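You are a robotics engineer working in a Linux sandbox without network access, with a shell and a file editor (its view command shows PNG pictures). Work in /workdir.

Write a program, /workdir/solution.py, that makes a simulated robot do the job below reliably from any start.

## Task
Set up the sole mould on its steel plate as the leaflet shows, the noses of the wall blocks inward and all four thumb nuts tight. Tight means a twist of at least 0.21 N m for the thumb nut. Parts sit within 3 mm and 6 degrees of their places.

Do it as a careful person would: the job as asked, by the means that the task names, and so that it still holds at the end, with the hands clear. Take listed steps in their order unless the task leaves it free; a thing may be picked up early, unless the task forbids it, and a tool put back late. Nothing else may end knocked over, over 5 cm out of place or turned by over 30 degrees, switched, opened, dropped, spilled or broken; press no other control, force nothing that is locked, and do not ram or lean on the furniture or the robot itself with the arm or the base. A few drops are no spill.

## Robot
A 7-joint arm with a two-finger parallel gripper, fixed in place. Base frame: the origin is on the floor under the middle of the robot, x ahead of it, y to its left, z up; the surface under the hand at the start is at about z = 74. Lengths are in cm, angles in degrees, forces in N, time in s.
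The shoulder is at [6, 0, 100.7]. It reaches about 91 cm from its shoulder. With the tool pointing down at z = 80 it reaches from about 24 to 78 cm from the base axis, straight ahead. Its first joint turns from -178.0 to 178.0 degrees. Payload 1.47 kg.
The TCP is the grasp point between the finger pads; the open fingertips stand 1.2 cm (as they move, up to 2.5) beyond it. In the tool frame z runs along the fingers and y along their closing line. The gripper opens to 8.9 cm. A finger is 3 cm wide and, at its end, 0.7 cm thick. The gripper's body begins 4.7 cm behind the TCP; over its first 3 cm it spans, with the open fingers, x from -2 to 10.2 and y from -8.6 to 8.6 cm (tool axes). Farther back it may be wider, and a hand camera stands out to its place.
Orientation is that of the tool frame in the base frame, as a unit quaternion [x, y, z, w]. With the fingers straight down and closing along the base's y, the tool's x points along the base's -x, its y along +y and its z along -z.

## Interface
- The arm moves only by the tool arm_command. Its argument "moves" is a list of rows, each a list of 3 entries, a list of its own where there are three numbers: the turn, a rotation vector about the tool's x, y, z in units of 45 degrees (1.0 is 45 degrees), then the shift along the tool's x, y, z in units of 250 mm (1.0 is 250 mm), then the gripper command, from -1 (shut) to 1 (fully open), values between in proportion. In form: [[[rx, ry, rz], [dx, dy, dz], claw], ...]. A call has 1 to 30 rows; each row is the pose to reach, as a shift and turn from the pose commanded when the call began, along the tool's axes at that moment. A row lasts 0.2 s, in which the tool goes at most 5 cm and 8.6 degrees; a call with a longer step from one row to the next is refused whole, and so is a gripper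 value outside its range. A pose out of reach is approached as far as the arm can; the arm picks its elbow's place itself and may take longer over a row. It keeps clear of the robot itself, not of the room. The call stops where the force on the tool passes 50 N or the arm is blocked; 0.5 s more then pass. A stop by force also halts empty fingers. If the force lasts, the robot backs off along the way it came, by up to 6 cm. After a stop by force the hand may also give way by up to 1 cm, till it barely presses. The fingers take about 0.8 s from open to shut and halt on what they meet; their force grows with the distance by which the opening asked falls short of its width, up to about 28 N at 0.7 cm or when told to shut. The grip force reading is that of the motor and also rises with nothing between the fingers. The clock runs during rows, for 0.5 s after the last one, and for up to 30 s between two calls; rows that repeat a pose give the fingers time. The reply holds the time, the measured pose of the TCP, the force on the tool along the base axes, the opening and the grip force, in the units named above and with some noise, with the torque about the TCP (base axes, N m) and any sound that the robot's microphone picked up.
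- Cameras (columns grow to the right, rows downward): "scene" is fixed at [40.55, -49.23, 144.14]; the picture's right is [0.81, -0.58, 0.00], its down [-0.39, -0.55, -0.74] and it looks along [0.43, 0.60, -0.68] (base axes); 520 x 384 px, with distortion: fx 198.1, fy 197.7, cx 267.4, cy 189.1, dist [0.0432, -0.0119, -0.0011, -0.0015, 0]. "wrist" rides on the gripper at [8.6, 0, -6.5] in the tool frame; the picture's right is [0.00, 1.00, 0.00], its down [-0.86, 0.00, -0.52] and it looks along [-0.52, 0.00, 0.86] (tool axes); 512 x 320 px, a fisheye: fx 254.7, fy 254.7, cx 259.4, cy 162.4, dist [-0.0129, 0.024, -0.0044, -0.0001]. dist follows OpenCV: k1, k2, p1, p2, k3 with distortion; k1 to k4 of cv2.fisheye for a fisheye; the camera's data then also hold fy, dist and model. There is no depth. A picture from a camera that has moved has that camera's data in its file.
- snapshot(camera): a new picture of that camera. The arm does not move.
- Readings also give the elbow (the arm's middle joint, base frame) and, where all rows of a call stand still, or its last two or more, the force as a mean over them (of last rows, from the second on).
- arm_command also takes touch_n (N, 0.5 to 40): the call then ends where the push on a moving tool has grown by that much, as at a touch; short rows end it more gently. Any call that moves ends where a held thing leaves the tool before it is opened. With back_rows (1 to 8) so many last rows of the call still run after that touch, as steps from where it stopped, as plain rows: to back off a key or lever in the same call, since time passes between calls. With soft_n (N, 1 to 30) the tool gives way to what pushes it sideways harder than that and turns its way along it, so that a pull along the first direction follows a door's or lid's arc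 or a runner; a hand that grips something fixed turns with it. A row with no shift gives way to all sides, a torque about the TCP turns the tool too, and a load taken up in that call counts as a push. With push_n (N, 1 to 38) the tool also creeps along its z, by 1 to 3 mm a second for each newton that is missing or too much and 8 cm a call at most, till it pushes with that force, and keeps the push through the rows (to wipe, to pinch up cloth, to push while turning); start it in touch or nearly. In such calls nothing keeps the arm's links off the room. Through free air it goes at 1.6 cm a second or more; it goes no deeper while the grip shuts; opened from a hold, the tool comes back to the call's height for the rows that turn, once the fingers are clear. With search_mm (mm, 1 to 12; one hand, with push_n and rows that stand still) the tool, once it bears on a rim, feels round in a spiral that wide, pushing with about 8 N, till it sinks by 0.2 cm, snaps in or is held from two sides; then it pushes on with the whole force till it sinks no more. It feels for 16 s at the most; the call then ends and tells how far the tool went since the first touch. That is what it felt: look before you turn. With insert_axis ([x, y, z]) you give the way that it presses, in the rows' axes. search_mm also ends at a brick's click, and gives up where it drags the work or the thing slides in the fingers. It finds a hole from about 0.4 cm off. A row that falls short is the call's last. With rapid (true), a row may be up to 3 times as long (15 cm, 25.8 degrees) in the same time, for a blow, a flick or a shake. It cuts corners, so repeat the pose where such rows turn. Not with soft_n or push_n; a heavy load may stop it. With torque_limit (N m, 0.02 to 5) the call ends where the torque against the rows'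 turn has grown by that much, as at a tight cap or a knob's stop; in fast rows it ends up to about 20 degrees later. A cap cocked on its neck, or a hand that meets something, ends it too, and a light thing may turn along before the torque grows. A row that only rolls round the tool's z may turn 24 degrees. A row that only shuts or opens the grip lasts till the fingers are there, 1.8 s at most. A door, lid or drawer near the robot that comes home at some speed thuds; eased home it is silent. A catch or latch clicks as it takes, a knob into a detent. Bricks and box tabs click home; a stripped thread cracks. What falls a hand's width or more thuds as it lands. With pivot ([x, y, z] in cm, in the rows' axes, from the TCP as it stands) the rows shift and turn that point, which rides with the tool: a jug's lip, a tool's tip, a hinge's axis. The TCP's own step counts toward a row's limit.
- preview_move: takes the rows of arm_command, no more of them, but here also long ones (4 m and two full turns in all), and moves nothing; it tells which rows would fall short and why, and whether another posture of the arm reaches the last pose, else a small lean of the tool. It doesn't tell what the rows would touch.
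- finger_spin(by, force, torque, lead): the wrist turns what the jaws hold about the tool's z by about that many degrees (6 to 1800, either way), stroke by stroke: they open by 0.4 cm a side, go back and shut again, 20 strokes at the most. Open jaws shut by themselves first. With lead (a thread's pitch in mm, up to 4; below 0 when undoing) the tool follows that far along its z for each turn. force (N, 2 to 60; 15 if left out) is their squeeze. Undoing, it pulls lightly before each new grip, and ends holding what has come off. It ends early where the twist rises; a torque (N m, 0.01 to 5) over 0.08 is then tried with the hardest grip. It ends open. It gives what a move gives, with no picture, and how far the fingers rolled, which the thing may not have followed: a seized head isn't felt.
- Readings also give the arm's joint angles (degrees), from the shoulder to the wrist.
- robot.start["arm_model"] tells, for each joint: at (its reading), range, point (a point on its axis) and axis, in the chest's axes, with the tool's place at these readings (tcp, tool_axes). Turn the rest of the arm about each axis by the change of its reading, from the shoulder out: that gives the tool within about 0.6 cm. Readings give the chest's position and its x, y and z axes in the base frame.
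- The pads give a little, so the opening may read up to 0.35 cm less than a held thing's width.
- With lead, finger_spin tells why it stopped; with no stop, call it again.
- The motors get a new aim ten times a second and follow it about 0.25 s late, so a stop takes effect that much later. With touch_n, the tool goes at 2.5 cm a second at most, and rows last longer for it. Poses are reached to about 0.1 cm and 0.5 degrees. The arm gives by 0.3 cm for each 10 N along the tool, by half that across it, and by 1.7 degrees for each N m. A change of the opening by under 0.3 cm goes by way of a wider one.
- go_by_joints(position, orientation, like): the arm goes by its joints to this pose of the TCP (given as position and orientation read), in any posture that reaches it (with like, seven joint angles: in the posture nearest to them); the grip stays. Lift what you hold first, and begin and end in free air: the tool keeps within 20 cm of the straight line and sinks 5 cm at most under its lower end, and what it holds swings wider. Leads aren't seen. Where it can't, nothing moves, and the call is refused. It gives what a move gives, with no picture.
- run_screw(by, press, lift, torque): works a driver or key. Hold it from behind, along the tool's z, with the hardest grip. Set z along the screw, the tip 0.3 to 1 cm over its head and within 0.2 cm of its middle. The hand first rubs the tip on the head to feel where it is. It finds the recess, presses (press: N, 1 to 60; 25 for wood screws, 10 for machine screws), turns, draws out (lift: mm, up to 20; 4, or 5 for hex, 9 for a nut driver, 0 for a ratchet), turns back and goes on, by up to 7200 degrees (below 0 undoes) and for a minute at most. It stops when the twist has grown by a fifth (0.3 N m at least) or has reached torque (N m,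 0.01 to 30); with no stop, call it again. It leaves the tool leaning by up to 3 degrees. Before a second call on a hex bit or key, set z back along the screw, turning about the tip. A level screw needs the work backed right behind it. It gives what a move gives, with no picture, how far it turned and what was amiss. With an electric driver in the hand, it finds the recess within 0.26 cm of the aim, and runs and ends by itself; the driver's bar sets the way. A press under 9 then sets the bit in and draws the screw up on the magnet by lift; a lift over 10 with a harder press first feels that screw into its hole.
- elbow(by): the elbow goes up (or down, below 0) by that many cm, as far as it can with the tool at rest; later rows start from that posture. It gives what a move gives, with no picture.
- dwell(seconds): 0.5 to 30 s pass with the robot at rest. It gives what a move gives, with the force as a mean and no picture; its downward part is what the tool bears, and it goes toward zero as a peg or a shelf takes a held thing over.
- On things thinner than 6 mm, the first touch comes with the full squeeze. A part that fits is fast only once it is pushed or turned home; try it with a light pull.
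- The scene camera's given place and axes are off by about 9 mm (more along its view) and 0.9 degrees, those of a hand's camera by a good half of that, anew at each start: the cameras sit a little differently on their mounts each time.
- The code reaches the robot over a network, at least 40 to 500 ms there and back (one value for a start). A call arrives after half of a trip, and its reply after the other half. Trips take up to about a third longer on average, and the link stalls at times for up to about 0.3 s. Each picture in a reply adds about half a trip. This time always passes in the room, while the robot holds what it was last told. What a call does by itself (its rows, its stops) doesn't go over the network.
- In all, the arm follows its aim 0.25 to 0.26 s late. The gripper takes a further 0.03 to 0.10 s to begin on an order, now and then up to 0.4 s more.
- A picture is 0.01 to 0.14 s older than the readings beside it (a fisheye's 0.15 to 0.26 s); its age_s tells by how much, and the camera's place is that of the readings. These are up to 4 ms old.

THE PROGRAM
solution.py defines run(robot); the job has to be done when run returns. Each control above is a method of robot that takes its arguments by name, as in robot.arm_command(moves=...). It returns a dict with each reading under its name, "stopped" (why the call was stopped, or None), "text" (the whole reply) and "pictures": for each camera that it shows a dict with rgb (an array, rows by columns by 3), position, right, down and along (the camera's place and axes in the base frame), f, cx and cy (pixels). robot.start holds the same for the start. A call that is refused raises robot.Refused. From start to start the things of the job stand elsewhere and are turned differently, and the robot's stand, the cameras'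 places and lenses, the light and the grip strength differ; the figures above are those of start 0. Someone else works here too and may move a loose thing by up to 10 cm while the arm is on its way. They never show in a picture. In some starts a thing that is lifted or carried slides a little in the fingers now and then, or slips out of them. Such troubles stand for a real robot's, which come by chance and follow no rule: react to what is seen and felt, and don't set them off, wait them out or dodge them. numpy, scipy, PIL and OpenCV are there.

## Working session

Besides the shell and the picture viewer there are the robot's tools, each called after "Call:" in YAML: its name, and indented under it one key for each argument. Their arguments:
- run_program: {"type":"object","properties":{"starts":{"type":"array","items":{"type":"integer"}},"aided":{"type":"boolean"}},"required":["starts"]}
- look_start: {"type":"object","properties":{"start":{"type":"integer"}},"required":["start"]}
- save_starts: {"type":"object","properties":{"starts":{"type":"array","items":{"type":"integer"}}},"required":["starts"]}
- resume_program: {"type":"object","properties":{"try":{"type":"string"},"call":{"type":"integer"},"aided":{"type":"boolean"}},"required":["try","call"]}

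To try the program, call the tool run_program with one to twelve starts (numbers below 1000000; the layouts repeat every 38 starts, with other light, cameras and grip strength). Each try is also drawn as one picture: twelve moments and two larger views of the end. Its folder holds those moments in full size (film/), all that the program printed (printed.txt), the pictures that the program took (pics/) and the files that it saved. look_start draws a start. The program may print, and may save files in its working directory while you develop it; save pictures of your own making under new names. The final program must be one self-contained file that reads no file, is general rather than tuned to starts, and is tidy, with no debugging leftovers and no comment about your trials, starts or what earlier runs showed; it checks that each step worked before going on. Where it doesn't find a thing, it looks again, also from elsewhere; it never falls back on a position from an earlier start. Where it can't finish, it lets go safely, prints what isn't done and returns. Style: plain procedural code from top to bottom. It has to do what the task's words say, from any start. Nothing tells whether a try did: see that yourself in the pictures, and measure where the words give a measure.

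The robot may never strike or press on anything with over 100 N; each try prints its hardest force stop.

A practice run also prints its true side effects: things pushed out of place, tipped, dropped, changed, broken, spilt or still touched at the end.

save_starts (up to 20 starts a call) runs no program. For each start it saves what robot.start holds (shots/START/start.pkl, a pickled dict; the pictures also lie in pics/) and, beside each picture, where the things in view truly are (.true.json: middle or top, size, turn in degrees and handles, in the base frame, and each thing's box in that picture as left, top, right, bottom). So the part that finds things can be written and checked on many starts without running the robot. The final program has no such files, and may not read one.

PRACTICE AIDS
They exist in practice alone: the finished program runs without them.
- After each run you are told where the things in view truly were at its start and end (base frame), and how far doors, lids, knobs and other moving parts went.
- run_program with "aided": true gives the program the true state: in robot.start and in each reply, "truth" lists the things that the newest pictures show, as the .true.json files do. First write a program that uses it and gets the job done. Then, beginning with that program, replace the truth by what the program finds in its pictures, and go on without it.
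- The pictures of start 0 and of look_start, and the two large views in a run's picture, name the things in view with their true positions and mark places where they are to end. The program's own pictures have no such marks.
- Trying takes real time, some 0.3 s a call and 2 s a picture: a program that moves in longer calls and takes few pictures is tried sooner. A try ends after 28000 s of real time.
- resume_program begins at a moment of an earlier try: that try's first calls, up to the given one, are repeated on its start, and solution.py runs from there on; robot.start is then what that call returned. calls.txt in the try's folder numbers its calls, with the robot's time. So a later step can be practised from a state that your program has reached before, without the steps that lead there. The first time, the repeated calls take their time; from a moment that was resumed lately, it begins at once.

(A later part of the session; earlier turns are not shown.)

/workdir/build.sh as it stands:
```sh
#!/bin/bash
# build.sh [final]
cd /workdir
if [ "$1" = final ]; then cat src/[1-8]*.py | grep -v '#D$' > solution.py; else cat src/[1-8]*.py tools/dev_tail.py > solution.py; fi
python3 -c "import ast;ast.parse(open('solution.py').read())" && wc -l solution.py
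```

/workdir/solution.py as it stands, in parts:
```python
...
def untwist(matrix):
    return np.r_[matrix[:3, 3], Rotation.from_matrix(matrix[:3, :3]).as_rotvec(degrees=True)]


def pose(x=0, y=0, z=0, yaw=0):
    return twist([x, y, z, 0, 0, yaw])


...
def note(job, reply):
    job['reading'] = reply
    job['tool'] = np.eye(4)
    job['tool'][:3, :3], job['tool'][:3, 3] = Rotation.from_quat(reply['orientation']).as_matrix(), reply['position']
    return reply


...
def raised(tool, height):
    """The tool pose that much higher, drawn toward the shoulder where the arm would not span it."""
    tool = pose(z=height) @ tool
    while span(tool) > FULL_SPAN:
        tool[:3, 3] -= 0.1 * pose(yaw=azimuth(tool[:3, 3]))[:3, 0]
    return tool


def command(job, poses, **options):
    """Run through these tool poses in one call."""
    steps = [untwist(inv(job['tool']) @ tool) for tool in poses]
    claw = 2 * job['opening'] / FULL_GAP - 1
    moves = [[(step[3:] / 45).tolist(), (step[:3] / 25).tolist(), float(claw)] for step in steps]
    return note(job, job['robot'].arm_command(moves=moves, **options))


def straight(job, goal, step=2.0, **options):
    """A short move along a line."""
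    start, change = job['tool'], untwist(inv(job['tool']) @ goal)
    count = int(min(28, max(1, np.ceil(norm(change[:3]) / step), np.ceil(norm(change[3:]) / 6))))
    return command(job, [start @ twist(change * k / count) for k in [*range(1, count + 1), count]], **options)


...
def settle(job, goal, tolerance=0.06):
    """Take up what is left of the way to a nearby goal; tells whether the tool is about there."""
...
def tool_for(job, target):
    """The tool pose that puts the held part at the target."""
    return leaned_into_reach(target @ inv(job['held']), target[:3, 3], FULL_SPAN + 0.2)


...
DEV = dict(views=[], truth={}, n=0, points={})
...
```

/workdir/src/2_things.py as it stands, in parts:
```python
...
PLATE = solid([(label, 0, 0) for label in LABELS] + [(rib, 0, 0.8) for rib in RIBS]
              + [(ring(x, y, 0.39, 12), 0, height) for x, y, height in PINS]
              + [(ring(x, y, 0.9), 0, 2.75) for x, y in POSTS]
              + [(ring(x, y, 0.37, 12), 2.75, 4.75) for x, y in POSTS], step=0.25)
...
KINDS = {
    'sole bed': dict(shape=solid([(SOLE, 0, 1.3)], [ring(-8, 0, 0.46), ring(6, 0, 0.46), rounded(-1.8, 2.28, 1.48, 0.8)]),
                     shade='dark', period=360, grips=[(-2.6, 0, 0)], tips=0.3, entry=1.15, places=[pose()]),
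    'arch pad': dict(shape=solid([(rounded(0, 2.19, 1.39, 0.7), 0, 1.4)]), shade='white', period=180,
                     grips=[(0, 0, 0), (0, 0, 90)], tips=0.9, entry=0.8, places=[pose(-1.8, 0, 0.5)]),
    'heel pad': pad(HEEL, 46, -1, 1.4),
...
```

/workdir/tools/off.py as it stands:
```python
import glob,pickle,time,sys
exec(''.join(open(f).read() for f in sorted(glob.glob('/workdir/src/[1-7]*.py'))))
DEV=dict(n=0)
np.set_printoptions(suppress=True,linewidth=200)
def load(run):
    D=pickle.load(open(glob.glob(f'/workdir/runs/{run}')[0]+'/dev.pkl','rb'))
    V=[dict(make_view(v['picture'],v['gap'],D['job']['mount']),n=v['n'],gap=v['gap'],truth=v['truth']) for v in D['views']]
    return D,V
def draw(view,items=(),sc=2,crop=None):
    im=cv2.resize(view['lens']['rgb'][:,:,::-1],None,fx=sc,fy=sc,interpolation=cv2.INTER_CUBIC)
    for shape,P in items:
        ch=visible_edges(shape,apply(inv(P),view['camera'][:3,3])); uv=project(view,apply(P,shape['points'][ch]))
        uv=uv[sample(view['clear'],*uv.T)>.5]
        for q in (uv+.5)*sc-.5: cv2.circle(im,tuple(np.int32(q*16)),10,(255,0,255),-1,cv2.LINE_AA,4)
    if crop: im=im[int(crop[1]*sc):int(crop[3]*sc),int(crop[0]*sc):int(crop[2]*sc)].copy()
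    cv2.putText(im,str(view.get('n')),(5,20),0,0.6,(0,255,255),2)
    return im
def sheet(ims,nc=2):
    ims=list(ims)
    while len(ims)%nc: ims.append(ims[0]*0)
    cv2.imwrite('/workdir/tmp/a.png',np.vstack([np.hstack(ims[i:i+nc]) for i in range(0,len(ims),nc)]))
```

Call:
run_program:
  starts: [12]
  aided: true

```text
start 12: the program crashed; ended at 388 s after 256 calls; force stops 0; side effects: none; picture: runs/009_start12/film.png
truly, at the start (base frame, cm): mould plate middle [52.2, 26.9, 77.1], turned -45.0 degrees; sole bed middle [38.3, 14.6, 74.6], turned 127.0 degrees; arch pad middle [24.6, 24.2, 74.7], turned -50.0 degrees; heel pad middle [15.2, 55.0, 75.4], turned 78.0 degrees; toe pad middle [88.1, 18.0, 75.4], turned -12.0 degrees; red wall block middle [89.0, -13.2, 75.4], turned 90.0 degrees; blue wall block middle [74.2, -2.2, 75.4], turned 153.0 degrees; green wall block middle [68.2, -19.5, 75.4], turned -15.0 degrees; slotted cover middle [70.2, 9.8, 75.4], turned 37.0 degrees; red wall block middle [14.6, 33.3, 75.4], turned -8.0 degrees; blue wall block middle [21.3, 37.4, 75.4], turned 35.0 degrees; green wall block middle [31.5, 57.7, 75.4], turned -100.0 degrees; slotted cover middle [35.5, 41.8, 75.4], turned 47.0 degrees; thumb nut middle [26.1, 47.1, 74.7], turned 142.0 degrees; thumb nut middle [13.0, 43.4, 74.7], turned 160.0 degrees; thumb nut middle [53.4, 4.6, 74.7], turned -178.0 degrees
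truly, at the end (base frame, cm): mould plate middle [52.2, 26.9, 77.1], turned -45.0 degrees; sole bed middle [52.3, 26.9, 76.0], turned -45.0 degrees; heel pad middle [43.9, 35.2, 76.8], turned -46.0 degrees; toe pad middle [88.3, 17.6, 75.4], turned -10.0 degrees; red wall block middle [89.0, -13.2, 75.4], turned 90.0 degrees; blue wall block middle [74.2, -2.2, 75.4], turned 153.0 degrees; green wall block middle [68.2, -19.5, 75.4], turned -15.0 degrees; slotted cover middle [70.2, 9.8, 75.4], turned 37.0 degrees; slotted cover middle [35.5, 41.8, 75.4], turned 47.0 degrees; thumb nut middle [13.0, 43.4, 74.7], turned 160.0 degrees; thumb nut middle [53.4, 4.6, 74.7], turned -178.0 degrees; thumb nut middle [67.1, -5.4, 74.7], turned -3.0 degrees; cover rest middle [70.2, 9.8, 74.5], turned 37.0 degrees; calculator middle [106.5, 13.9, 75.0], turned -57.0 degrees; leaflet middle [67.8, 46.9, 87.3], turned -52.0 degrees
 wall block [([14.6, 33.3], 0.76, 0.94), ([89.1, -13.2], 0.73, 0.99), ([39.6, 66.4], 0.28, 0.37), ([33.6, 77.4], 0.26, 0.41), ([36.7, 73.9], 0.26, 0.48)]
   FIND blue wall block [([74.3, -2.2], 0.76, 0.96), ([21.3, 37.5], 0.72, 0.92)]
   FIND green wall block [([68.2, -19.5], 0.71, 0.98), ([31.5, 57.8], 0.7, 0.96), ([34.6, 4.4], 0.31, 0.18), ([7.5, 27.0], 0.27, 0.12)]
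   FIND slotted cover [([70.3, 9.9], 0.78, 0.85), ([35.5, 41.8], 0.68, 0.93), ([-0.8, 57.9], 0.55, 0.47), ([2.1, 60.8], 0.53, 0.48), ([5.7, 64.4], 0.53, 0.47)]
   FIND thumb nut [([13.0, 43.5], 0.74, 0.84), ([53.4, 4.6], 0.71, 0.82), ([26.1, 47.2], 0.7, 0.89), ([67.1, -5.3], 0.64, 0.87), ([50.7, 29.8], 0.34, 0.22), ([42.9, 31.3], 0.31, 0.2), ([41.8, 35.1], 0.27, 0.23)]
MISSING {}
toe pad [88.3 17.6] r 84.2 (4, 180, 36) 16.2 fetch 185
   measure [ 0.01 -0.03  0.    0.    0.    1.15] 0.77 191
   measure [-0.04  0.05  0.    0.    0.   -0.75] 0.83 193
   at grasp [ -1.63  -3.52 -15.95  -0.97   0.45   0.99] None
   FIND toe pad [([88.3, 17.6], 0.78, 0.74)]
toe pad [88.3 17.6] r 84.2 (4, 180, 36) 16.2 fetch 204
   measure [-0.02 -0.01  0.    0.    0.    0.08] 0.74 208
   measure [-0.04 -0.02  0.    0.    0.   -0.48] 0.73 210
   at grasp [ -1.07  -3.25 -15.52  -2.39   1.63   2.33] None
   FIND toe pad [([88.2, 17.7], 0.78, 0.73)]
toe pad [88.2 17.7] r 84.1 (4, 180, 30) 16.2 fetch 221
   measure [0.03 0.14 0.   0.   0.   0.06] 0.77 225
   measure [ 0.06 -0.15  0.    0.    0.   -0.11] 0.79 227
   at grasp [ -2.39  -2.98 -14.62  -2.99   8.18   2.74] None
   FIND toe pad [([88.3, 17.6], 0.77, 0.72)]
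toe pad [88.3 17.6] r 84.1 (4, 180, 36) 16.2 fetch 238
   measure [0.03 0.04 0.   0.   0.   0.13] 0.81 243
   measure [0.   0.08 0.   0.   0.   0.6 ] 0.74 245
   at grasp [ -0.2   -2.94 -14.19  -4.72   3.04   3.52] None
   FIND toe pad [([88.3, 17.6], 0.78, 0.76)]
real 434 s, cpu 135 s, 256 calls
Traceback (most recent call last):
  File "solution.py", line 1045, in run
    try: _run(Spy(robot))
         ~~~~^^^^^^^^^^^^
  File "solution.py", line 1011, in run
    fit_part(job, name, job['plate'] @ place)
    ~~~~~~~~^^^^^^^^^^^^^^^^^^^^^^^^^^^^^^^^^
  File "solution.py", line 997, in fit_part
    raise GiveUp(f'the {name} could not be fitted')
<run_path>.GiveUp: the toe pad could not be fitted
```

```bash
cd /workdir && grep -v FIND runs/009_start12/printed.txt | head -50; cat > tools/log.py <<'E'
import pickle,sys,numpy as np
D=pickle.load(open(f'/workdir/runs/{sys.argv[1]}/dev.pkl','rb')); a,b=int(sys.argv[2]),int(sys.argv[3])
for n,name,kw,rows,r in D['log']:
    if a<=n<=b and name!='snapshot':
        print(n,name[:7],kw or '',rows,'t',r.get('t'),r.get('position'),'F',r.get('wrist_force'),'g',r.get('finger_gap'),'J',np.round(r.get('joint angles',[])).astype(int).tolist(), r['text'] if len(sys.argv)>4 else (r['stopped'] or ''))
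E
python3 tools/log.py 009_start12 186 198; python3 tools/log.py 009_start12 190 190 t
```

```text
PLATE [ 53.   27.7  75.4   0.    0.  -44. ] 0.62494826
PLATE [ 52.24  26.98  75.41   0.     0.   -45.07] 0.6919328 [np.float64(0.82), np.float64(0.7)] [ 0.53  0.45  0.27 -0.67  0.13  0.04]
MISSING {}
sole bed [38.4 14.7] r 35.5 (0, 0, 0) 0.3 direct 41
   measure [ 0.02 -0.01  0.    0.    0.   -0.09] 0.82 44
   measure [-0.07  0.03  0.    0.    0.    0.03] 0.74 46
   at grasp [ 0.08  0.    0.05 -0.31 -0.36  0.  ] None
   gap 5.52 5.22 22.4 [0.1, -1.4, 1.1]
   held [-0.06  0.04 -0.04  0.31  0.36  0.04] 0.63 51
   slid [-0.06 -0.01 -0.09 -0.14  0.78  0.07] 0.69 58 5.52 [-0.3, -0.2, -1.6]
   hover [ 0.02 -0.01  1.55  0.11 -0.11 -0.22]
  #60 STOP arm_command stopped in row 5: the force on the tool changed by as much as was asked; the commanded pose now lies on the row's line, as far along as the tool got
   down [ 0.05  0.05  0.86  0.07 -0.01 -0.07] [-1.2, -0.1, 0.1] 60
arch pad [24.6 24.3] r 30.6 (0, 180, 0) 0.1 direct 62
   measure [0.07 0.01 0.   0.   0.   1.39] 0.77 66
   measure [ 0.03 -0.01  0.    0.    0.   -1.21] 0.55 68
   at grasp [ 0.02  0.06 -0.   -0.05 -0.1  -0.14] None
   gap 2.79 2.78 22.9 [0.0, 0.4, 0.2]
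   held [-0.01  0.01  0.01  0.05  0.1   0.07] 0.57 72
   slid [-0.36  0.    0.04 -0.02  3.62  0.01] 0.98 77 2.79 [-0.5, -0.1, -0.1]
   hover [ 0.02  0.    1.25 -0.06  0.09  0.07]
  #81 STOP arm_command stopped in row 7: the force on the tool changed by as much as was asked; the commanded pose now lies on the row's line, as far along as the tool got
   down [-0.08 -0.05  0.07 -0.01 -0.02  0.02] [-0.1, -0.3, 0.8] 81
heel pad [15.2 55.1] r 55.8 (0, 180, 0) 0.1 direct 83
   measure [ 0.01  0.04  0.    0.    0.   -0.36] 0.84 90
   measure [-0.03  0.02  0.    0.    0.    0.44] 0.69 92
   at grasp [-0.06  0.05  0.06 -0.23  0.02  0.09] None
   gap 4.47 4.51 22.9 [1.7, 0.1, 0.3]
   held [ 0.06  0.07 -0.04 -0.11  0.01 -0.41] 0.55 97
   slid [-0.07 -0.02 -0.01 -0.02  0.8  -0.07] 0.68 101 4.47 [0.5, -0.3, -0.4]
   hover [-0.09  0.    2.65 -0.08  0.11 -0.05]
  #105 STOP arm_command stopped in row 5: the force on the tool changed by as much as was asked; the commanded pose now lies on the row's line, as far along as the tool got
   down [ 0.04  0.01  1.98 -0.23  0.05 -0.04] [-0.1, -0.7, -0.2] 105
toe pad [88.1 18. ] r 84.1 (4, 180, 30) 16.1 fetch 107
   measure [ 0.05 -0.02  0.    0.    0.    0.12] 0.78 112
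   measure [0.03 0.01 0.   0.   0.   0.11] 0.82 114
   at grasp [-0.07  0.12 -0.09 -0.04  0.09  0.17] None
   gap 4.27 3.81 23.3 [-0.1, -0.2, -0.3]
toe pad [88.2 18.1] r 84.1 (4, 180, 30) 16.1 fetch 122
   measure [ 0.04 -0.1   0.    0.    0.   -0.67] 0.82 125
   measure [-0.01  0.    0.    0.    0.   -0.13] 0.68 127
   at grasp [-0.17 -0.14 -0.09  0.02 -0.09 -0.43] None
   gap 4.17 3.81 22.7 [-0.5, 0.2, 0.0]
   held [-0.08  0.11  0.02  0.6   0.14 -0.47] 0.61 132
  #133 STOP arm_command stopped in row 4: the held thing left the tool; the commanded pose is now the measured one
   slid [ 0. -0. -0. -0.  0. -0.] 0.0 137 0.03 [-0.7, -0.2, -0.5]
   set down [-0.03  0.16 -0.45  0.16 -0.19  0.1 ]
toe pad [39.9 11.1] r 35.6 (0, 180, 0) 0.0 direct 141
   measure [-0.33  0.25  0.    0.    0.   -2.49] 0.02 146
MISSING {}
186 arm_com  13 t 329.8 [67.77, 10.68, 90.07] F [-0.4, -1.0, 0.2] g 5.6 J [143, -63, -97, 88, 103, -51, -155] 
187 elbow {'by': 12} 0 t 331.2 [67.81, 10.66, 90.08] F [-0.4, 0.2, 0.6] g 5.6 J [152, -45, -124, 83, 138, -36, -175] 
188 arm_com  8 t 333.6 [74.86, 12.02, 90.12] F [-0.2, 0.2, -0.2] g 5.6 J [163, -79, -84, 49, 92, -66, -175] 
189 elbow {'by': 12} 0 t 334.5 [74.83, 11.93, 90.1] F [0.6, 0.8, 0.1] g 5.6 J [163, -77, -89, 49, 96, -64, -175] 
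190 arm_com  8 t 336.1 [74.96, 11.88, 90.0] F [0.8, 0.1, -0.8] g 5.6 J [164, -79, -84, 48, 92, -66, -176] 
192 arm_com  7 t 337.1 [75.05, 11.82, 89.91] F [0.2, -0.4, 1.1] g 5.6 J [164, -79, -84, 47, 92, -66, -176] 
194 arm_com  9 t 338.3 [75.12, 11.9, 89.77] F [-0.4, 0.8, 0.3] g 5.6 J [163, -79, -84, 48, 92, -65, -175] 
195 arm_com  9 t 339.1 [75.31, 11.88, 89.63] F [0.2, -0.5, 0.0] g 5.6 J [164, -79, -84, 47, 92, -65, -176] 
196 arm_com  9 t 339.9 [75.39, 11.88, 89.41] F [0.1, 0.2, 0.3] g 5.6 J [164, -80, -84, 46, 92, -65, -176] 
197 arm_com {'touch_n': 5} 29 t 340.7 [75.59, 11.82, 89.21] F [-0.1, -0.1, -0.2] g 5.6 J [165, -80, -85, 45, 91, -65, -176] 
198 arm_com  10 t 341.6 [75.64, 11.87, 89.02] F [0.0, 0.4, 0.3] g 5.6 J [164, -80, -85, 48, 91, -64, -175] 
190 arm_com  8 t 336.1 [74.96, 11.88, 90.0] F [0.8, 0.1, -0.8] g 5.6 J [164, -79, -84, 48, 92, -66, -176] t: 336.1
position: [74.96, 11.88, 90.0]
orientation: [0.921, 0.236, 0.3, -0.076]
wrist_force: [0.8, 0.1, -0.8]
torque: [-0.02, 0.01, -0.01]
finger_gap: 5.6
grasp_force: 0.0
joint angles: [163.6, -78.8, -84.4, 47.9, 92.2, -65.5, -176.0]
elbow: [34.97, -3.07, 106.89]
out of reach, approached as far as the arm can: row 1 (row 1: joint 7 at its end (1 is at the shoulder); short by 1.6 cm and 0.0 degrees)
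joints allow a turn about the tool's z of: [350.0, 0.0]
chest position: [0.0, 0.0, 100.68]
chest axes: [[1.0, 0.0, 0.0], [0.0, 1.0, 0.0], [0.0, 0.0, 1.0]]
```

```bash
cd /workdir && python3 tools/log.py 009_start12 1 186 | grep -v "^\(4[5-9]\|5[0-9]\|6[7-9]\|7[0-9]\|9[1-9]\) " | awk '{ $2=""; print }' | sed -E 's/F \[[^]]*\] //; s/t [0-9.]+ //' | cut -c1-100 | head -120
```

```text
1  22 [52.79, 10.99, 105.69] g 8.84 J [13, -20, 0, 134, 1, 37, -6]
2  2 [52.99, 10.0, 106.09] g 8.84 J [11, -21, 1, 135, 0, 35, 0]
4  8 [49.46, 25.59, 91.32] g 8.84 J [21, -3, 10, 144, 2, 8, -2]
6  12 [52.85, 33.47, 92.82] g 8.84 J [23, 23, 15, 95, -6, 63, -51]
8  12 [48.32, 29.27, 91.17] g 8.84 J [12, 13, 25, 112, -7, 57, -121]
10  9 [42.63, 29.39, 92.81] g 8.84 J [13, -12, 27, 145, 3, 21, -83]
11  {'by': 12} 0 [42.64, 29.4, 92.81] g 8.84 J [13, -12, 27, 145, 3, 21, -83]
13  15 [56.14, 29.64, 89.58] g 8.84 J [14, 26, 19, 95, -10, 60, 6]
15  15 [49.42, 17.49, 92.8] g 8.84 J [10, -11, 12, 145, 16, 21, 68]
17  9 [52.17, 22.85, 91.1] g 8.84 J [10, 12, 18, 112, -5, 57, 129]
19  12 [57.96, 24.74, 92.92] g 8.84 J [5, 24, 24, 94, -11, 64, 62]
21  19 [8.72, 42.2, 98.88] g 8.84 J [54, -34, 33, 151, 35, 30, -26]
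22  {'by': 12} 0 [8.74, 42.21, 98.86] g 8.84 J [60, -32, 27, 152, 29, 28, -21]
24  10 [28.52, 63.32, 99.02] g 8.84 J [44, 22, 30, 101, -20, 30, 13]
25  {'by': 12} 0 [28.5, 63.29, 99.02] g 8.84 J [44, 21, 30, 101, -20, 30, 13]
27  8 [40.69, 48.43, 98.99] g 8.84 J [27, 6, 27, 120, -6, 24, 4]
28  {'by': 12} 0 [40.68, 48.45, 98.97] g 8.84 J [27, 6, 27, 120, -6, 24, 4]
30  9 [27.93, 28.95, 99.37] g 8.84 J [34, -38, 17, 150, 15, 48, -12]
32  11 [57.79, 33.89, 99.1] g 8.84 J [18, 9, 16, 115, -5, 25, 4]
34  10 [42.58, 8.58, 99.36] g 8.84 J [9, -40, 5, 158, 6, 33, -4]
36  11 [76.06, 16.88, 98.9] g 8.84 J [8, 29, 7, 87, -6, 34, 4]
38  8 [86.55, 2.12, 98.57] g 8.84 J [0, 48, 3, 59, -3, 39, 1]
40  10 [64.25, -12.52, 98.86] g 8.84 J [-11, 5, -1, 120, 0, 24, 0]
42  12 [39.93, 12.71, 90.28] g 6.99 J [3, -16, 17, 144, 6, 52, 68]
43  3 [39.81, 12.63, 86.56] g 6.99 J [2, -13, 18, 148, 6, 44, 69]
60  {'touch_n': 6} 8 [50.38, 28.89, 78.7] g 5.52 J [23, 26, 11, 115, -10, 40, -95] stopped in row 5:
61  2 [50.38, 28.89, 78.7] g 6.17 J [23, 26, 11, 115, -10, 40, -95]
62  4 [50.21, 28.96, 85.76] g 6.17 J [21, 19, 13, 113, -7, 49, -96]
63  3 [50.38, 28.87, 89.94] g 4.59 J [21, 15, 14, 110, -6, 55, -98]
64  10 [24.67, 24.07, 90.06] g 4.59 J [32, -30, 20, 155, 12, 54, -88]
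65  3 [24.64, 24.29, 87.45] g 4.59 J [32, -26, 21, 157, 12, 49, -88]
80  2 [51.27, 27.99, 80.6] g 2.79 J [17, 26, 15, 112, -4, 44, 78]
81  {'touch_n': 6} 7 [51.16, 28.02, 79.42] g 2.79 J [17, 27, 14, 113, -4, 43, 78] stopped in row 7: 
82  2 [51.15, 28.02, 79.42] g 3.8 J [17, 27, 14, 113, -4, 43, 78]
83  4 [51.28, 27.91, 86.5] g 3.8 J [16, 20, 15, 110, -2, 52, 77]
84  3 [51.21, 28.04, 90.04] g 6.32 J [16, 17, 16, 108, -1, 57, 77]
85  22 [24.72, 50.61, 89.97] g 6.32 J [26, 25, 49, 106, -20, 60, -37]
86  {'by': 12} 0 [24.73, 50.6, 89.96] g 6.32 J [33, 22, 41, 106, -16, 58, -40]
87  9 [14.78, 53.6, 89.9] g 6.32 J [38, 25, 49, 105, -22, 60, -73]
88  {'by': 12} 0 [14.82, 53.59, 89.91] g 6.32 J [46, 22, 39, 105, -16, 58, -76]
89  2 [14.97, 53.6, 87.98] g 6.32 J [46, 24, 38, 107, -18, 55, -76]
100  3 [42.64, 36.42, 82.84] g 4.47 J [34, 20, 11, 116, -5, 44, 4]
102  2 [42.74, 36.57, 82.08] g 4.47 J [34, 21, 11, 116, -6, 44, 5]
103  2 [42.81, 36.39, 82.03] g 4.47 J [34, 21, 11, 116, -5, 45, 4]
104  2 [42.72, 36.56, 81.93] g 4.47 J [34, 21, 11, 115, -5, 45, 4]
105  {'touch_n': 6} 11 [42.82, 36.49, 81.25] g 4.47 J [34, 22, 11, 116, -6, 44, 4] stopped in row 5:
106  2 [42.84, 36.54, 81.3] g 5.54 J [34, 22, 11, 115, -6, 44, 4]
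107  4 [42.81, 36.43, 88.29] g 5.54 J [33, 15, 12, 112, -4, 54, 3]
108  2 [42.8, 36.46, 89.93] g 5.54 J [33, 14, 12, 111, -3, 56, 3]
109  12 [67.42, 11.28, 90.12] g 5.54 J [2, 19, 8, 116, 21, 18, -37]
110  8 [86.53, 14.35, 90.03] g 5.54 J [7, 62, 2, 44, 11, 46, -25]
111  3 [86.42, 14.52, 87.21] g 5.54 J [7, 63, 3, 47, 11, 43, -26]
113  4 [86.51, 14.53, 80.94] g 5.54 J [7, 68, 4, 47, 11, 36, -27]
115  2 [86.48, 14.38, 81.06] g 5.54 J [7, 68, 4, 48, 11, 36, -28]
116  {'touch_n': 5} 9 [86.47, 14.31, 77.32] g 5.54 J [7, 72, 4, 46, 11, 34, -28]
117  2 [86.53, 14.52, 77.28] g 5.54 J [7, 73, 4, 44, 11, 35, -28]
118  2 [86.54, 14.49, 77.3] g 4.27 J [7, 73, 4, 44, 11, 35, -28]
119  2 [86.54, 14.49, 77.3] g 5.61 J [7, 73, 4, 44, 11, 35, -28]
120  6 [86.64, 14.52, 90.12] g 5.61 J [7, 62, 3, 43, 10, 47, -25]
121  3 [84.21, 17.23, 90.96] g 5.61 J [16, 52, -6, 61, 8, 36, -3]
123  3 [86.52, 14.4, 89.83] g 5.61 J [6, 62, 4, 44, 10, 46, -26]
124  3 [86.43, 14.58, 87.32] g 5.61 J [7, 63, 4, 46, 10, 43, -26]
126  4 [86.51, 14.4, 81.17] g 5.61 J [6, 68, 4, 48, 10, 36, -27]
128  2 [86.42, 14.43, 81.08] g 5.61 J [6, 68, 4, 48, 10, 36, -27]
129  {'touch_n': 5} 9 [86.21, 14.5, 77.27] g 5.61 J [7, 71, 5, 48, 10, 33, -28]
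130  2 [86.48, 14.45, 77.32] g 5.61 J [7, 72, 4, 46, 10, 34, -27]
131  2 [86.48, 14.47, 77.33] g 4.17 J [7, 72, 4, 46, 10, 34, -27]
133  4 [86.57, 14.36, 85.1] g 0.03 J [7, 65, 4, 47, 9, 40, -25] stopped in row 4: the held thing lef
134  15 [37.4, 8.14, 84.84] g 0.03 J [7, -27, 28, 175, 64, 1, -43]
135  {'by': 12} 0 [37.42, 8.15, 84.8] g 0.03 J [7, -27, 27, 175, 64, 1, -43]
136  4 [37.4, 8.14, 82.57] g 0.03 J [49, -17, -14, 174, 67, -15, -50]
138  3 [37.47, 8.04, 80.34] g 0.03 J [111, -35, -79, 172, 66, -44, -61]
139  {'touch_n': 4} 10 [37.49, 8.28, 76.87] g 0.03 J [127, -38, -101, 172, 49, -51, -51]
140  2 [37.46, 8.31, 76.85] g 4.82 J [127, -37, -101, 172, 51, -50, -51]
141  4 [37.32, 8.15, 83.79] g 4.82 J [100, -36, -62, 167, 86, -42, -77]
142  4 [37.39, 8.27, 90.18] g 6.5 J [98, -46, -52, 158, 105, -52, -97]
143  11 [41.25, 10.46, 89.86] g 6.5 J [136, -58, -84, 119, 121, -80, -172]
144  {'by': 12} 0 [41.25, 10.45, 89.87] g 6.5 J [136, -53, -86, 118, 125, -76, -175]
145  2 [41.09, 10.4, 87.96] g 6.5 J [136, -53, -89, 120, 124, -73, -174]
147  2 [41.26, 10.55, 90.02] g 6.5 J [136, -53, -87, 118, 125, -76, -175]
148  10 [39.09, 10.71, 91.41] g 6.5 J [105, -33, -63, 140, 127, -49, -123]
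149  {'by': 12} 0 [39.12, 10.74, 91.4] g 6.5 J [76, -14, -47, 135, 156, -37, -154]
151  10 [39.51, 4.53, 95.32] g 6.5 J [64, -21, -46, 132, 160, -44, -119]
152  {'by': 12} 0 [39.48, 4.51, 95.27] g 6.5 J [50, -17, -38, 131, 168, -43, -129]
154  16 [35.66, 16.12, 95.48] g 6.5 J [114, -35, -56, 136, 129, -58, -163]
155  {'by': 12} 0 [35.67, 16.13, 95.49] g 6.5 J [107, -28, -53, 135, 136, -54, -170]
157  5 [35.62, 16.02, 107.53] g 8.87 J [118, -38, -50, 118, 135, -78, -171]
158  {'by': 12} 0 [35.62, 16.0, 107.52] g 8.87 J [116, -36, -50, 118, 137, -77, -173]
159  10 [18.29, 34.82, 98.57] g 8.87 J [125, -24, -42, 130, 153, -42, -128]
160  {'by': 12} 0 [18.29, 34.8, 98.57] g 8.87 J [116, -21, -37, 129, 160, -40, -136]
162  10 [26.34, 44.37, 98.63] g 8.87 J [176, -27, -90, 109, 136, -46, -118]
163  {'by': 12} 0 [26.32, 44.36, 98.64] g 8.87 J [176, -27, -90, 109, 136, -46, -118]
165  9 [29.2, 44.24, 98.63] g 8.87 J [176, -36, -86, 109, 123, -52, -108]
166  {'by': 12} 0 [29.23, 44.23, 98.61] g 8.87 J [176, -34, -88, 109, 126, -50, -110]
168  10 [36.05, 17.83, 98.86] g 8.87 J [121, -40, -61, 126, 134, -65, -108]
169  {'by': 12} 0 [36.07, 17.87, 98.85] g 8.87 J [96, -19, -54, 123, 160, -53, -135]
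171  10 [63.95, 22.83, 98.12] g 8.87 J [170, -46, -117, 70, 127, -57, -122]
172  {'by': 12} 0 [63.95, 22.82, 98.17] g 8.87 J [172, -43, -123, 70, 133, -55, -125]
174  11 [45.91, -2.33, 98.37] g 8.87 J [65, -24, -53, 128, 146, -40, -121]
175  {'by': 12} 0 [45.94, -2.33, 98.38] g 8.87 J [58, -20, -50, 127, 153, -38, -129]
177  11 [73.17, 3.36, 98.18] g 8.87 J [172, -64, -116, 27, 120, -72, -139]
178  {'by': 12} 0 [73.18, 3.27, 98.25] g 8.87 J [172, -64, -116, 26, 119, -72, -139]
180  8 [73.29, 3.13, 98.15] g 8.87 J [171, -65, -108, 28, 112, -73, -137]
181  {'by': 12} 0 [73.29, 3.13, 98.11] g 8.87 J [172, -66, -108, 26, 111, -73, -138]
183  10 [67.18, -23.37, 98.25] g 8.87 J [134, -60, -104, 52, 110, -69, -125]
184  {'by': 12} 0 [67.18, -23.36, 98.24] g 8.87 J [134, -60, -104, 52, 111, -69, -126]
186  13 [67.77, 10.68, 90.07] g 5.6 J [143, -63, -97, 88, 103, -51, -155]
```

```bash
cd /workdir
cat > tools/exp.sh <<'E'
#!/bin/bash
# exp.sh RUN CALL file.py : job = last checkpoint at or before CALL
cd /workdir; ./build.sh >/dev/null
cat >> solution.py <<F

def _run(robot):
    old = pickle.load(open('/workdir/runs/$1/dev.pkl', 'rb'))
    job = dict(old['points'][max(n for n in old['points'] if n <= $2)], robot=robot); DEV['J'] = job; DEV['n'] = $2
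    last = [v for v in old['views'] if v['n'] <= $2][-1]; job['held'] = last['held']
    if 'orientation' in robot.start: note(job, robot.start)
    else: note(job, [r for n, _, _, _, r in old['log'] if n <= $2 and 'orientation' in r][-1])
    if job['reading']['grasp_force'] > 10: job['opening'] = 0
$(sed 's/^/    /' $3)
F
E
chmod +x tools/exp.sh
cat > tmp/e1.py <<'E'
target = job['plate']
def show(tag): print(tag, untwist(inv(target) @ job['tool'] @ job['held']).round(2), job['reading']['wrist_force'], job['reading']['t'], job['reading']['text'].split('elbow')[1].split('\n',1)[1].split('joints allow')[0][:300])
for dx, dy in [(0, 0), (0.2, 0.1), (-0.15, -0.2)]:
    for opts in [dict(soft_n=1.5, touch_n=14), dict(push_n=12, search_mm=4), dict(push_n=12, soft_n=1.5)]:
        settle(job, tool_for(job, pose(z=1.5) @ target @ pose(dx, dy)))
        show('hover %s' % opts)
        try:
            if 'push_n' in opts: command(job, [job['tool']] * 10, **opts)
            else: straight(job, tool_for(job, pose(z=-0.4) @ target @ pose(dx, dy)), step=0.2, **opts)
        except robot.Refused as e: print('refused', e)
        show('   down')
        straight(job, raised(job['tool'], 1.5), step=0.4)
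E
tools/exp.sh 009_start12 59 tmp/e1.py
```

```text
(no output)
```

Call:
resume_program:
  try: "009_start12"
  call: 59

```text
start 12: the program ran to its end; ended at 199 s after 37 calls; force stops 0; side effects: ml bed is still touched; picture: runs/010_start12/film.png
truly, at the start (base frame, cm): mould plate middle [52.2, 26.9, 77.1], turned -45.0 degrees; sole bed middle [38.3, 14.6, 74.6], turned 127.0 degrees; arch pad middle [24.6, 24.2, 74.7], turned -50.0 degrees; heel pad middle [15.2, 55.0, 75.4], turned 78.0 degrees; toe pad middle [88.1, 18.0, 75.4], turned -12.0 degrees; red wall block middle [89.0, -13.2, 75.4], turned 90.0 degrees; blue wall block middle [74.2, -2.2, 75.4], turned 153.0 degrees; green wall block middle [68.2, -19.5, 75.4], turned -15.0 degrees; slotted cover middle [70.2, 9.8, 75.4], turned 37.0 degrees; red wall block middle [14.6, 33.3, 75.4], turned -8.0 degrees; blue wall block middle [21.3, 37.4, 75.4], turned 35.0 degrees; green wall block middle [31.5, 57.7, 75.4], turned -100.0 degrees; slotted cover middle [35.5, 41.8, 75.4], turned 47.0 degrees; thumb nut middle [26.1, 47.1, 74.7], turned 142.0 degrees; thumb nut middle [13.0, 43.4, 74.7], turned 160.0 degrees; thumb nut middle [53.4, 4.6, 74.7], turned -178.0 degrees
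truly, at the end (base frame, cm): mould plate middle [52.2, 26.9, 77.1], turned -45.0 degrees; sole bed middle [52.0, 26.5, 77.7], turned -47.0 degrees; arch pad middle [24.6, 24.2, 74.7], turned -50.0 degrees; heel pad middle [15.2, 55.0, 75.4], turned 78.0 degrees; toe pad middle [88.1, 18.0, 75.4], turned -12.0 degrees; red wall block middle [89.0, -13.2, 75.4], turned 90.0 degrees; blue wall block middle [74.2, -2.2, 75.4], turned 153.0 degrees; green wall block middle [68.2, -19.5, 75.4], turned -15.0 degrees; slotted cover middle [70.2, 9.8, 75.4], turned 37.0 degrees; red wall block middle [14.6, 33.3, 75.4], turned -8.0 degrees; blue wall block middle [21.3, 37.4, 75.4], turned 35.0 degrees; green wall block middle [31.5, 57.7, 75.4], turned -100.0 degrees; slotted cover middle [35.5, 41.8, 75.4], turned 47.0 degrees; thumb nut middle [26.1, 47.1, 74.7], turned 142.0 degrees; thumb nut middle [13.0, 43.4, 74.7], turned 160.0 degrees; thumb nut middle [53.4, 4.6, 74.7], turned -178.0 degrees
hover {'soft_n': 1.5, 'touch_n': 14} [-0.05 -0.    1.6   0.17 -0.19 -0.15] [-0.3, 0.0, -2.2] 122.9 
   down [-0.02 -0.08  0.02 -0.26 -0.36 -0.  ] [2.2, 1.9, 1.1] 125.7 
hover {'push_n': 12, 'search_mm': 4} [ 0.06 -0.03  1.51 -0.15 -0.32 -0.15] [2.6, -3.4, -1.7] 130.3 
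  #68 STOP arm_command stopped in row 10: it sank and bears again, or is held from two sides; the commanded pose is now the measured one
   down [-0.08 -0.03  0.03 -0.38 -0.67  0.61] [1.0, -1.3, 1.1] 133.6 
hover {'push_n': 12, 'soft_n': 1.5} [-0.05  0.01  1.48  0.12 -0.08  0.1 ] [-0.1, -0.5, -2.3] 136.2 
   down [-0.05 -0.08  0.05 -0.35 -1.03  0.21] [0.1, 0.2, 8.1] 138.8 
hover {'soft_n': 1.5, 'touch_n': 14} [ 0.13  0.09  1.51  0.08  0.02 -0.  ] [0.3, 0.4, -2.2] 143.4 
  #76 STOP arm_command stopped in row 8: the force on the tool changed by as much as was asked; the commanded pose now lies on the row's line, as far along as the tool got
   down [ 0.16  0.09  0.99  0.02 -0.13 -0.15] [-0.3, 0.0, -0.1] 145.5 
hover {'push_n': 12, 'search_mm': 4} [ 0.2   0.1   1.49  0.12 -0.08 -0.  ] [-0.3, -0.1, -1.7] 148.1 
  #79 STOP arm_command stopped in row 10: it sank and bears again, or is held from two sides; the commanded pose is now the measured one
   down [ 0.03 -0.04  0.07 -0.45 -1.69  0.46] [-0.7, -0.1, 0.1] 156.7 
hover {'push_n': 12, 'soft_n': 1.5} [ 0.14  0.06  1.57 -0.13 -0.07  0.36] [0.4, 1.1, -2.6] 161.3 
   down [ 0.2   0.14  1.02 -0.1  -1.04 -0.05] [-2.6, -0.6, 10.0] 163.9 
hover {'soft_n': 1.5, 'touch_n': 14} [-0.14 -0.24  1.49 -0.09 -0.17 -0.  ] [0.6, -0.4, -2.6] 166.4 
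   down [-0.11 -0.1   0.04 -0.11 -0.43  0.36] [2.1, 2.7, 1.6] 169.2 
hover {'push_n': 12, 'search_mm': 4} [-0.14 -0.21  1.56 -0.04 -0.28  0.21] [0.2, 0.8, -2.6] 171.8 
  #90 STOP arm_command stopped in row 10: it sank and bears again, or is held from two sides; the commanded pose is now the measured one
   down [-0.19  0.    0.02 -0.84 -1.35  1.08] [-0.6, 0.1, -0.4] 190.0 
hover {'push_n': 12, 'soft_n': 1.5} [-0.1  -0.17  1.45 -0.03 -0.02 -0.  ] [0.2, -0.2, -1.8] 194.5 
   down [-0.09 -0.15  0.94  0.16 -1.06 -0.05] [-2.4, -0.1, 10.5] 197.2 
real 99 s, cpu 2 s, 96 calls
```

```bash
cd /workdir && cat > tmp/t7.py <<'E'
exec(open('/workdir/tools/off.py').read())
D,V=load('009_start12'); B={v['n']:v for v in V}; L={v['n']:v for v in D['views']}
def held_after(n): return [v['held'] for v in D['views'] if v['n']>n and v['held'] is not None][0]
ims=[]
for n,name,m in [(51,'sole bed',51),(58,'sole bed',51),(72,'arch pad',72),(77,'arch pad',72),(97,'heel pad',97),(101,'heel pad',97)]:
    items=[(KINDS[name]['shape'],B[n]['tool']@held_after(m))]
    if n!=m: items.append((PLATE,D['job']['plate']))
    ims.append(draw(B[n],items,sc=2,crop=(80,60,440,320)))
sheet(ims,2)
E
python3 tmp/t7.py
```

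```text
(no output)
```

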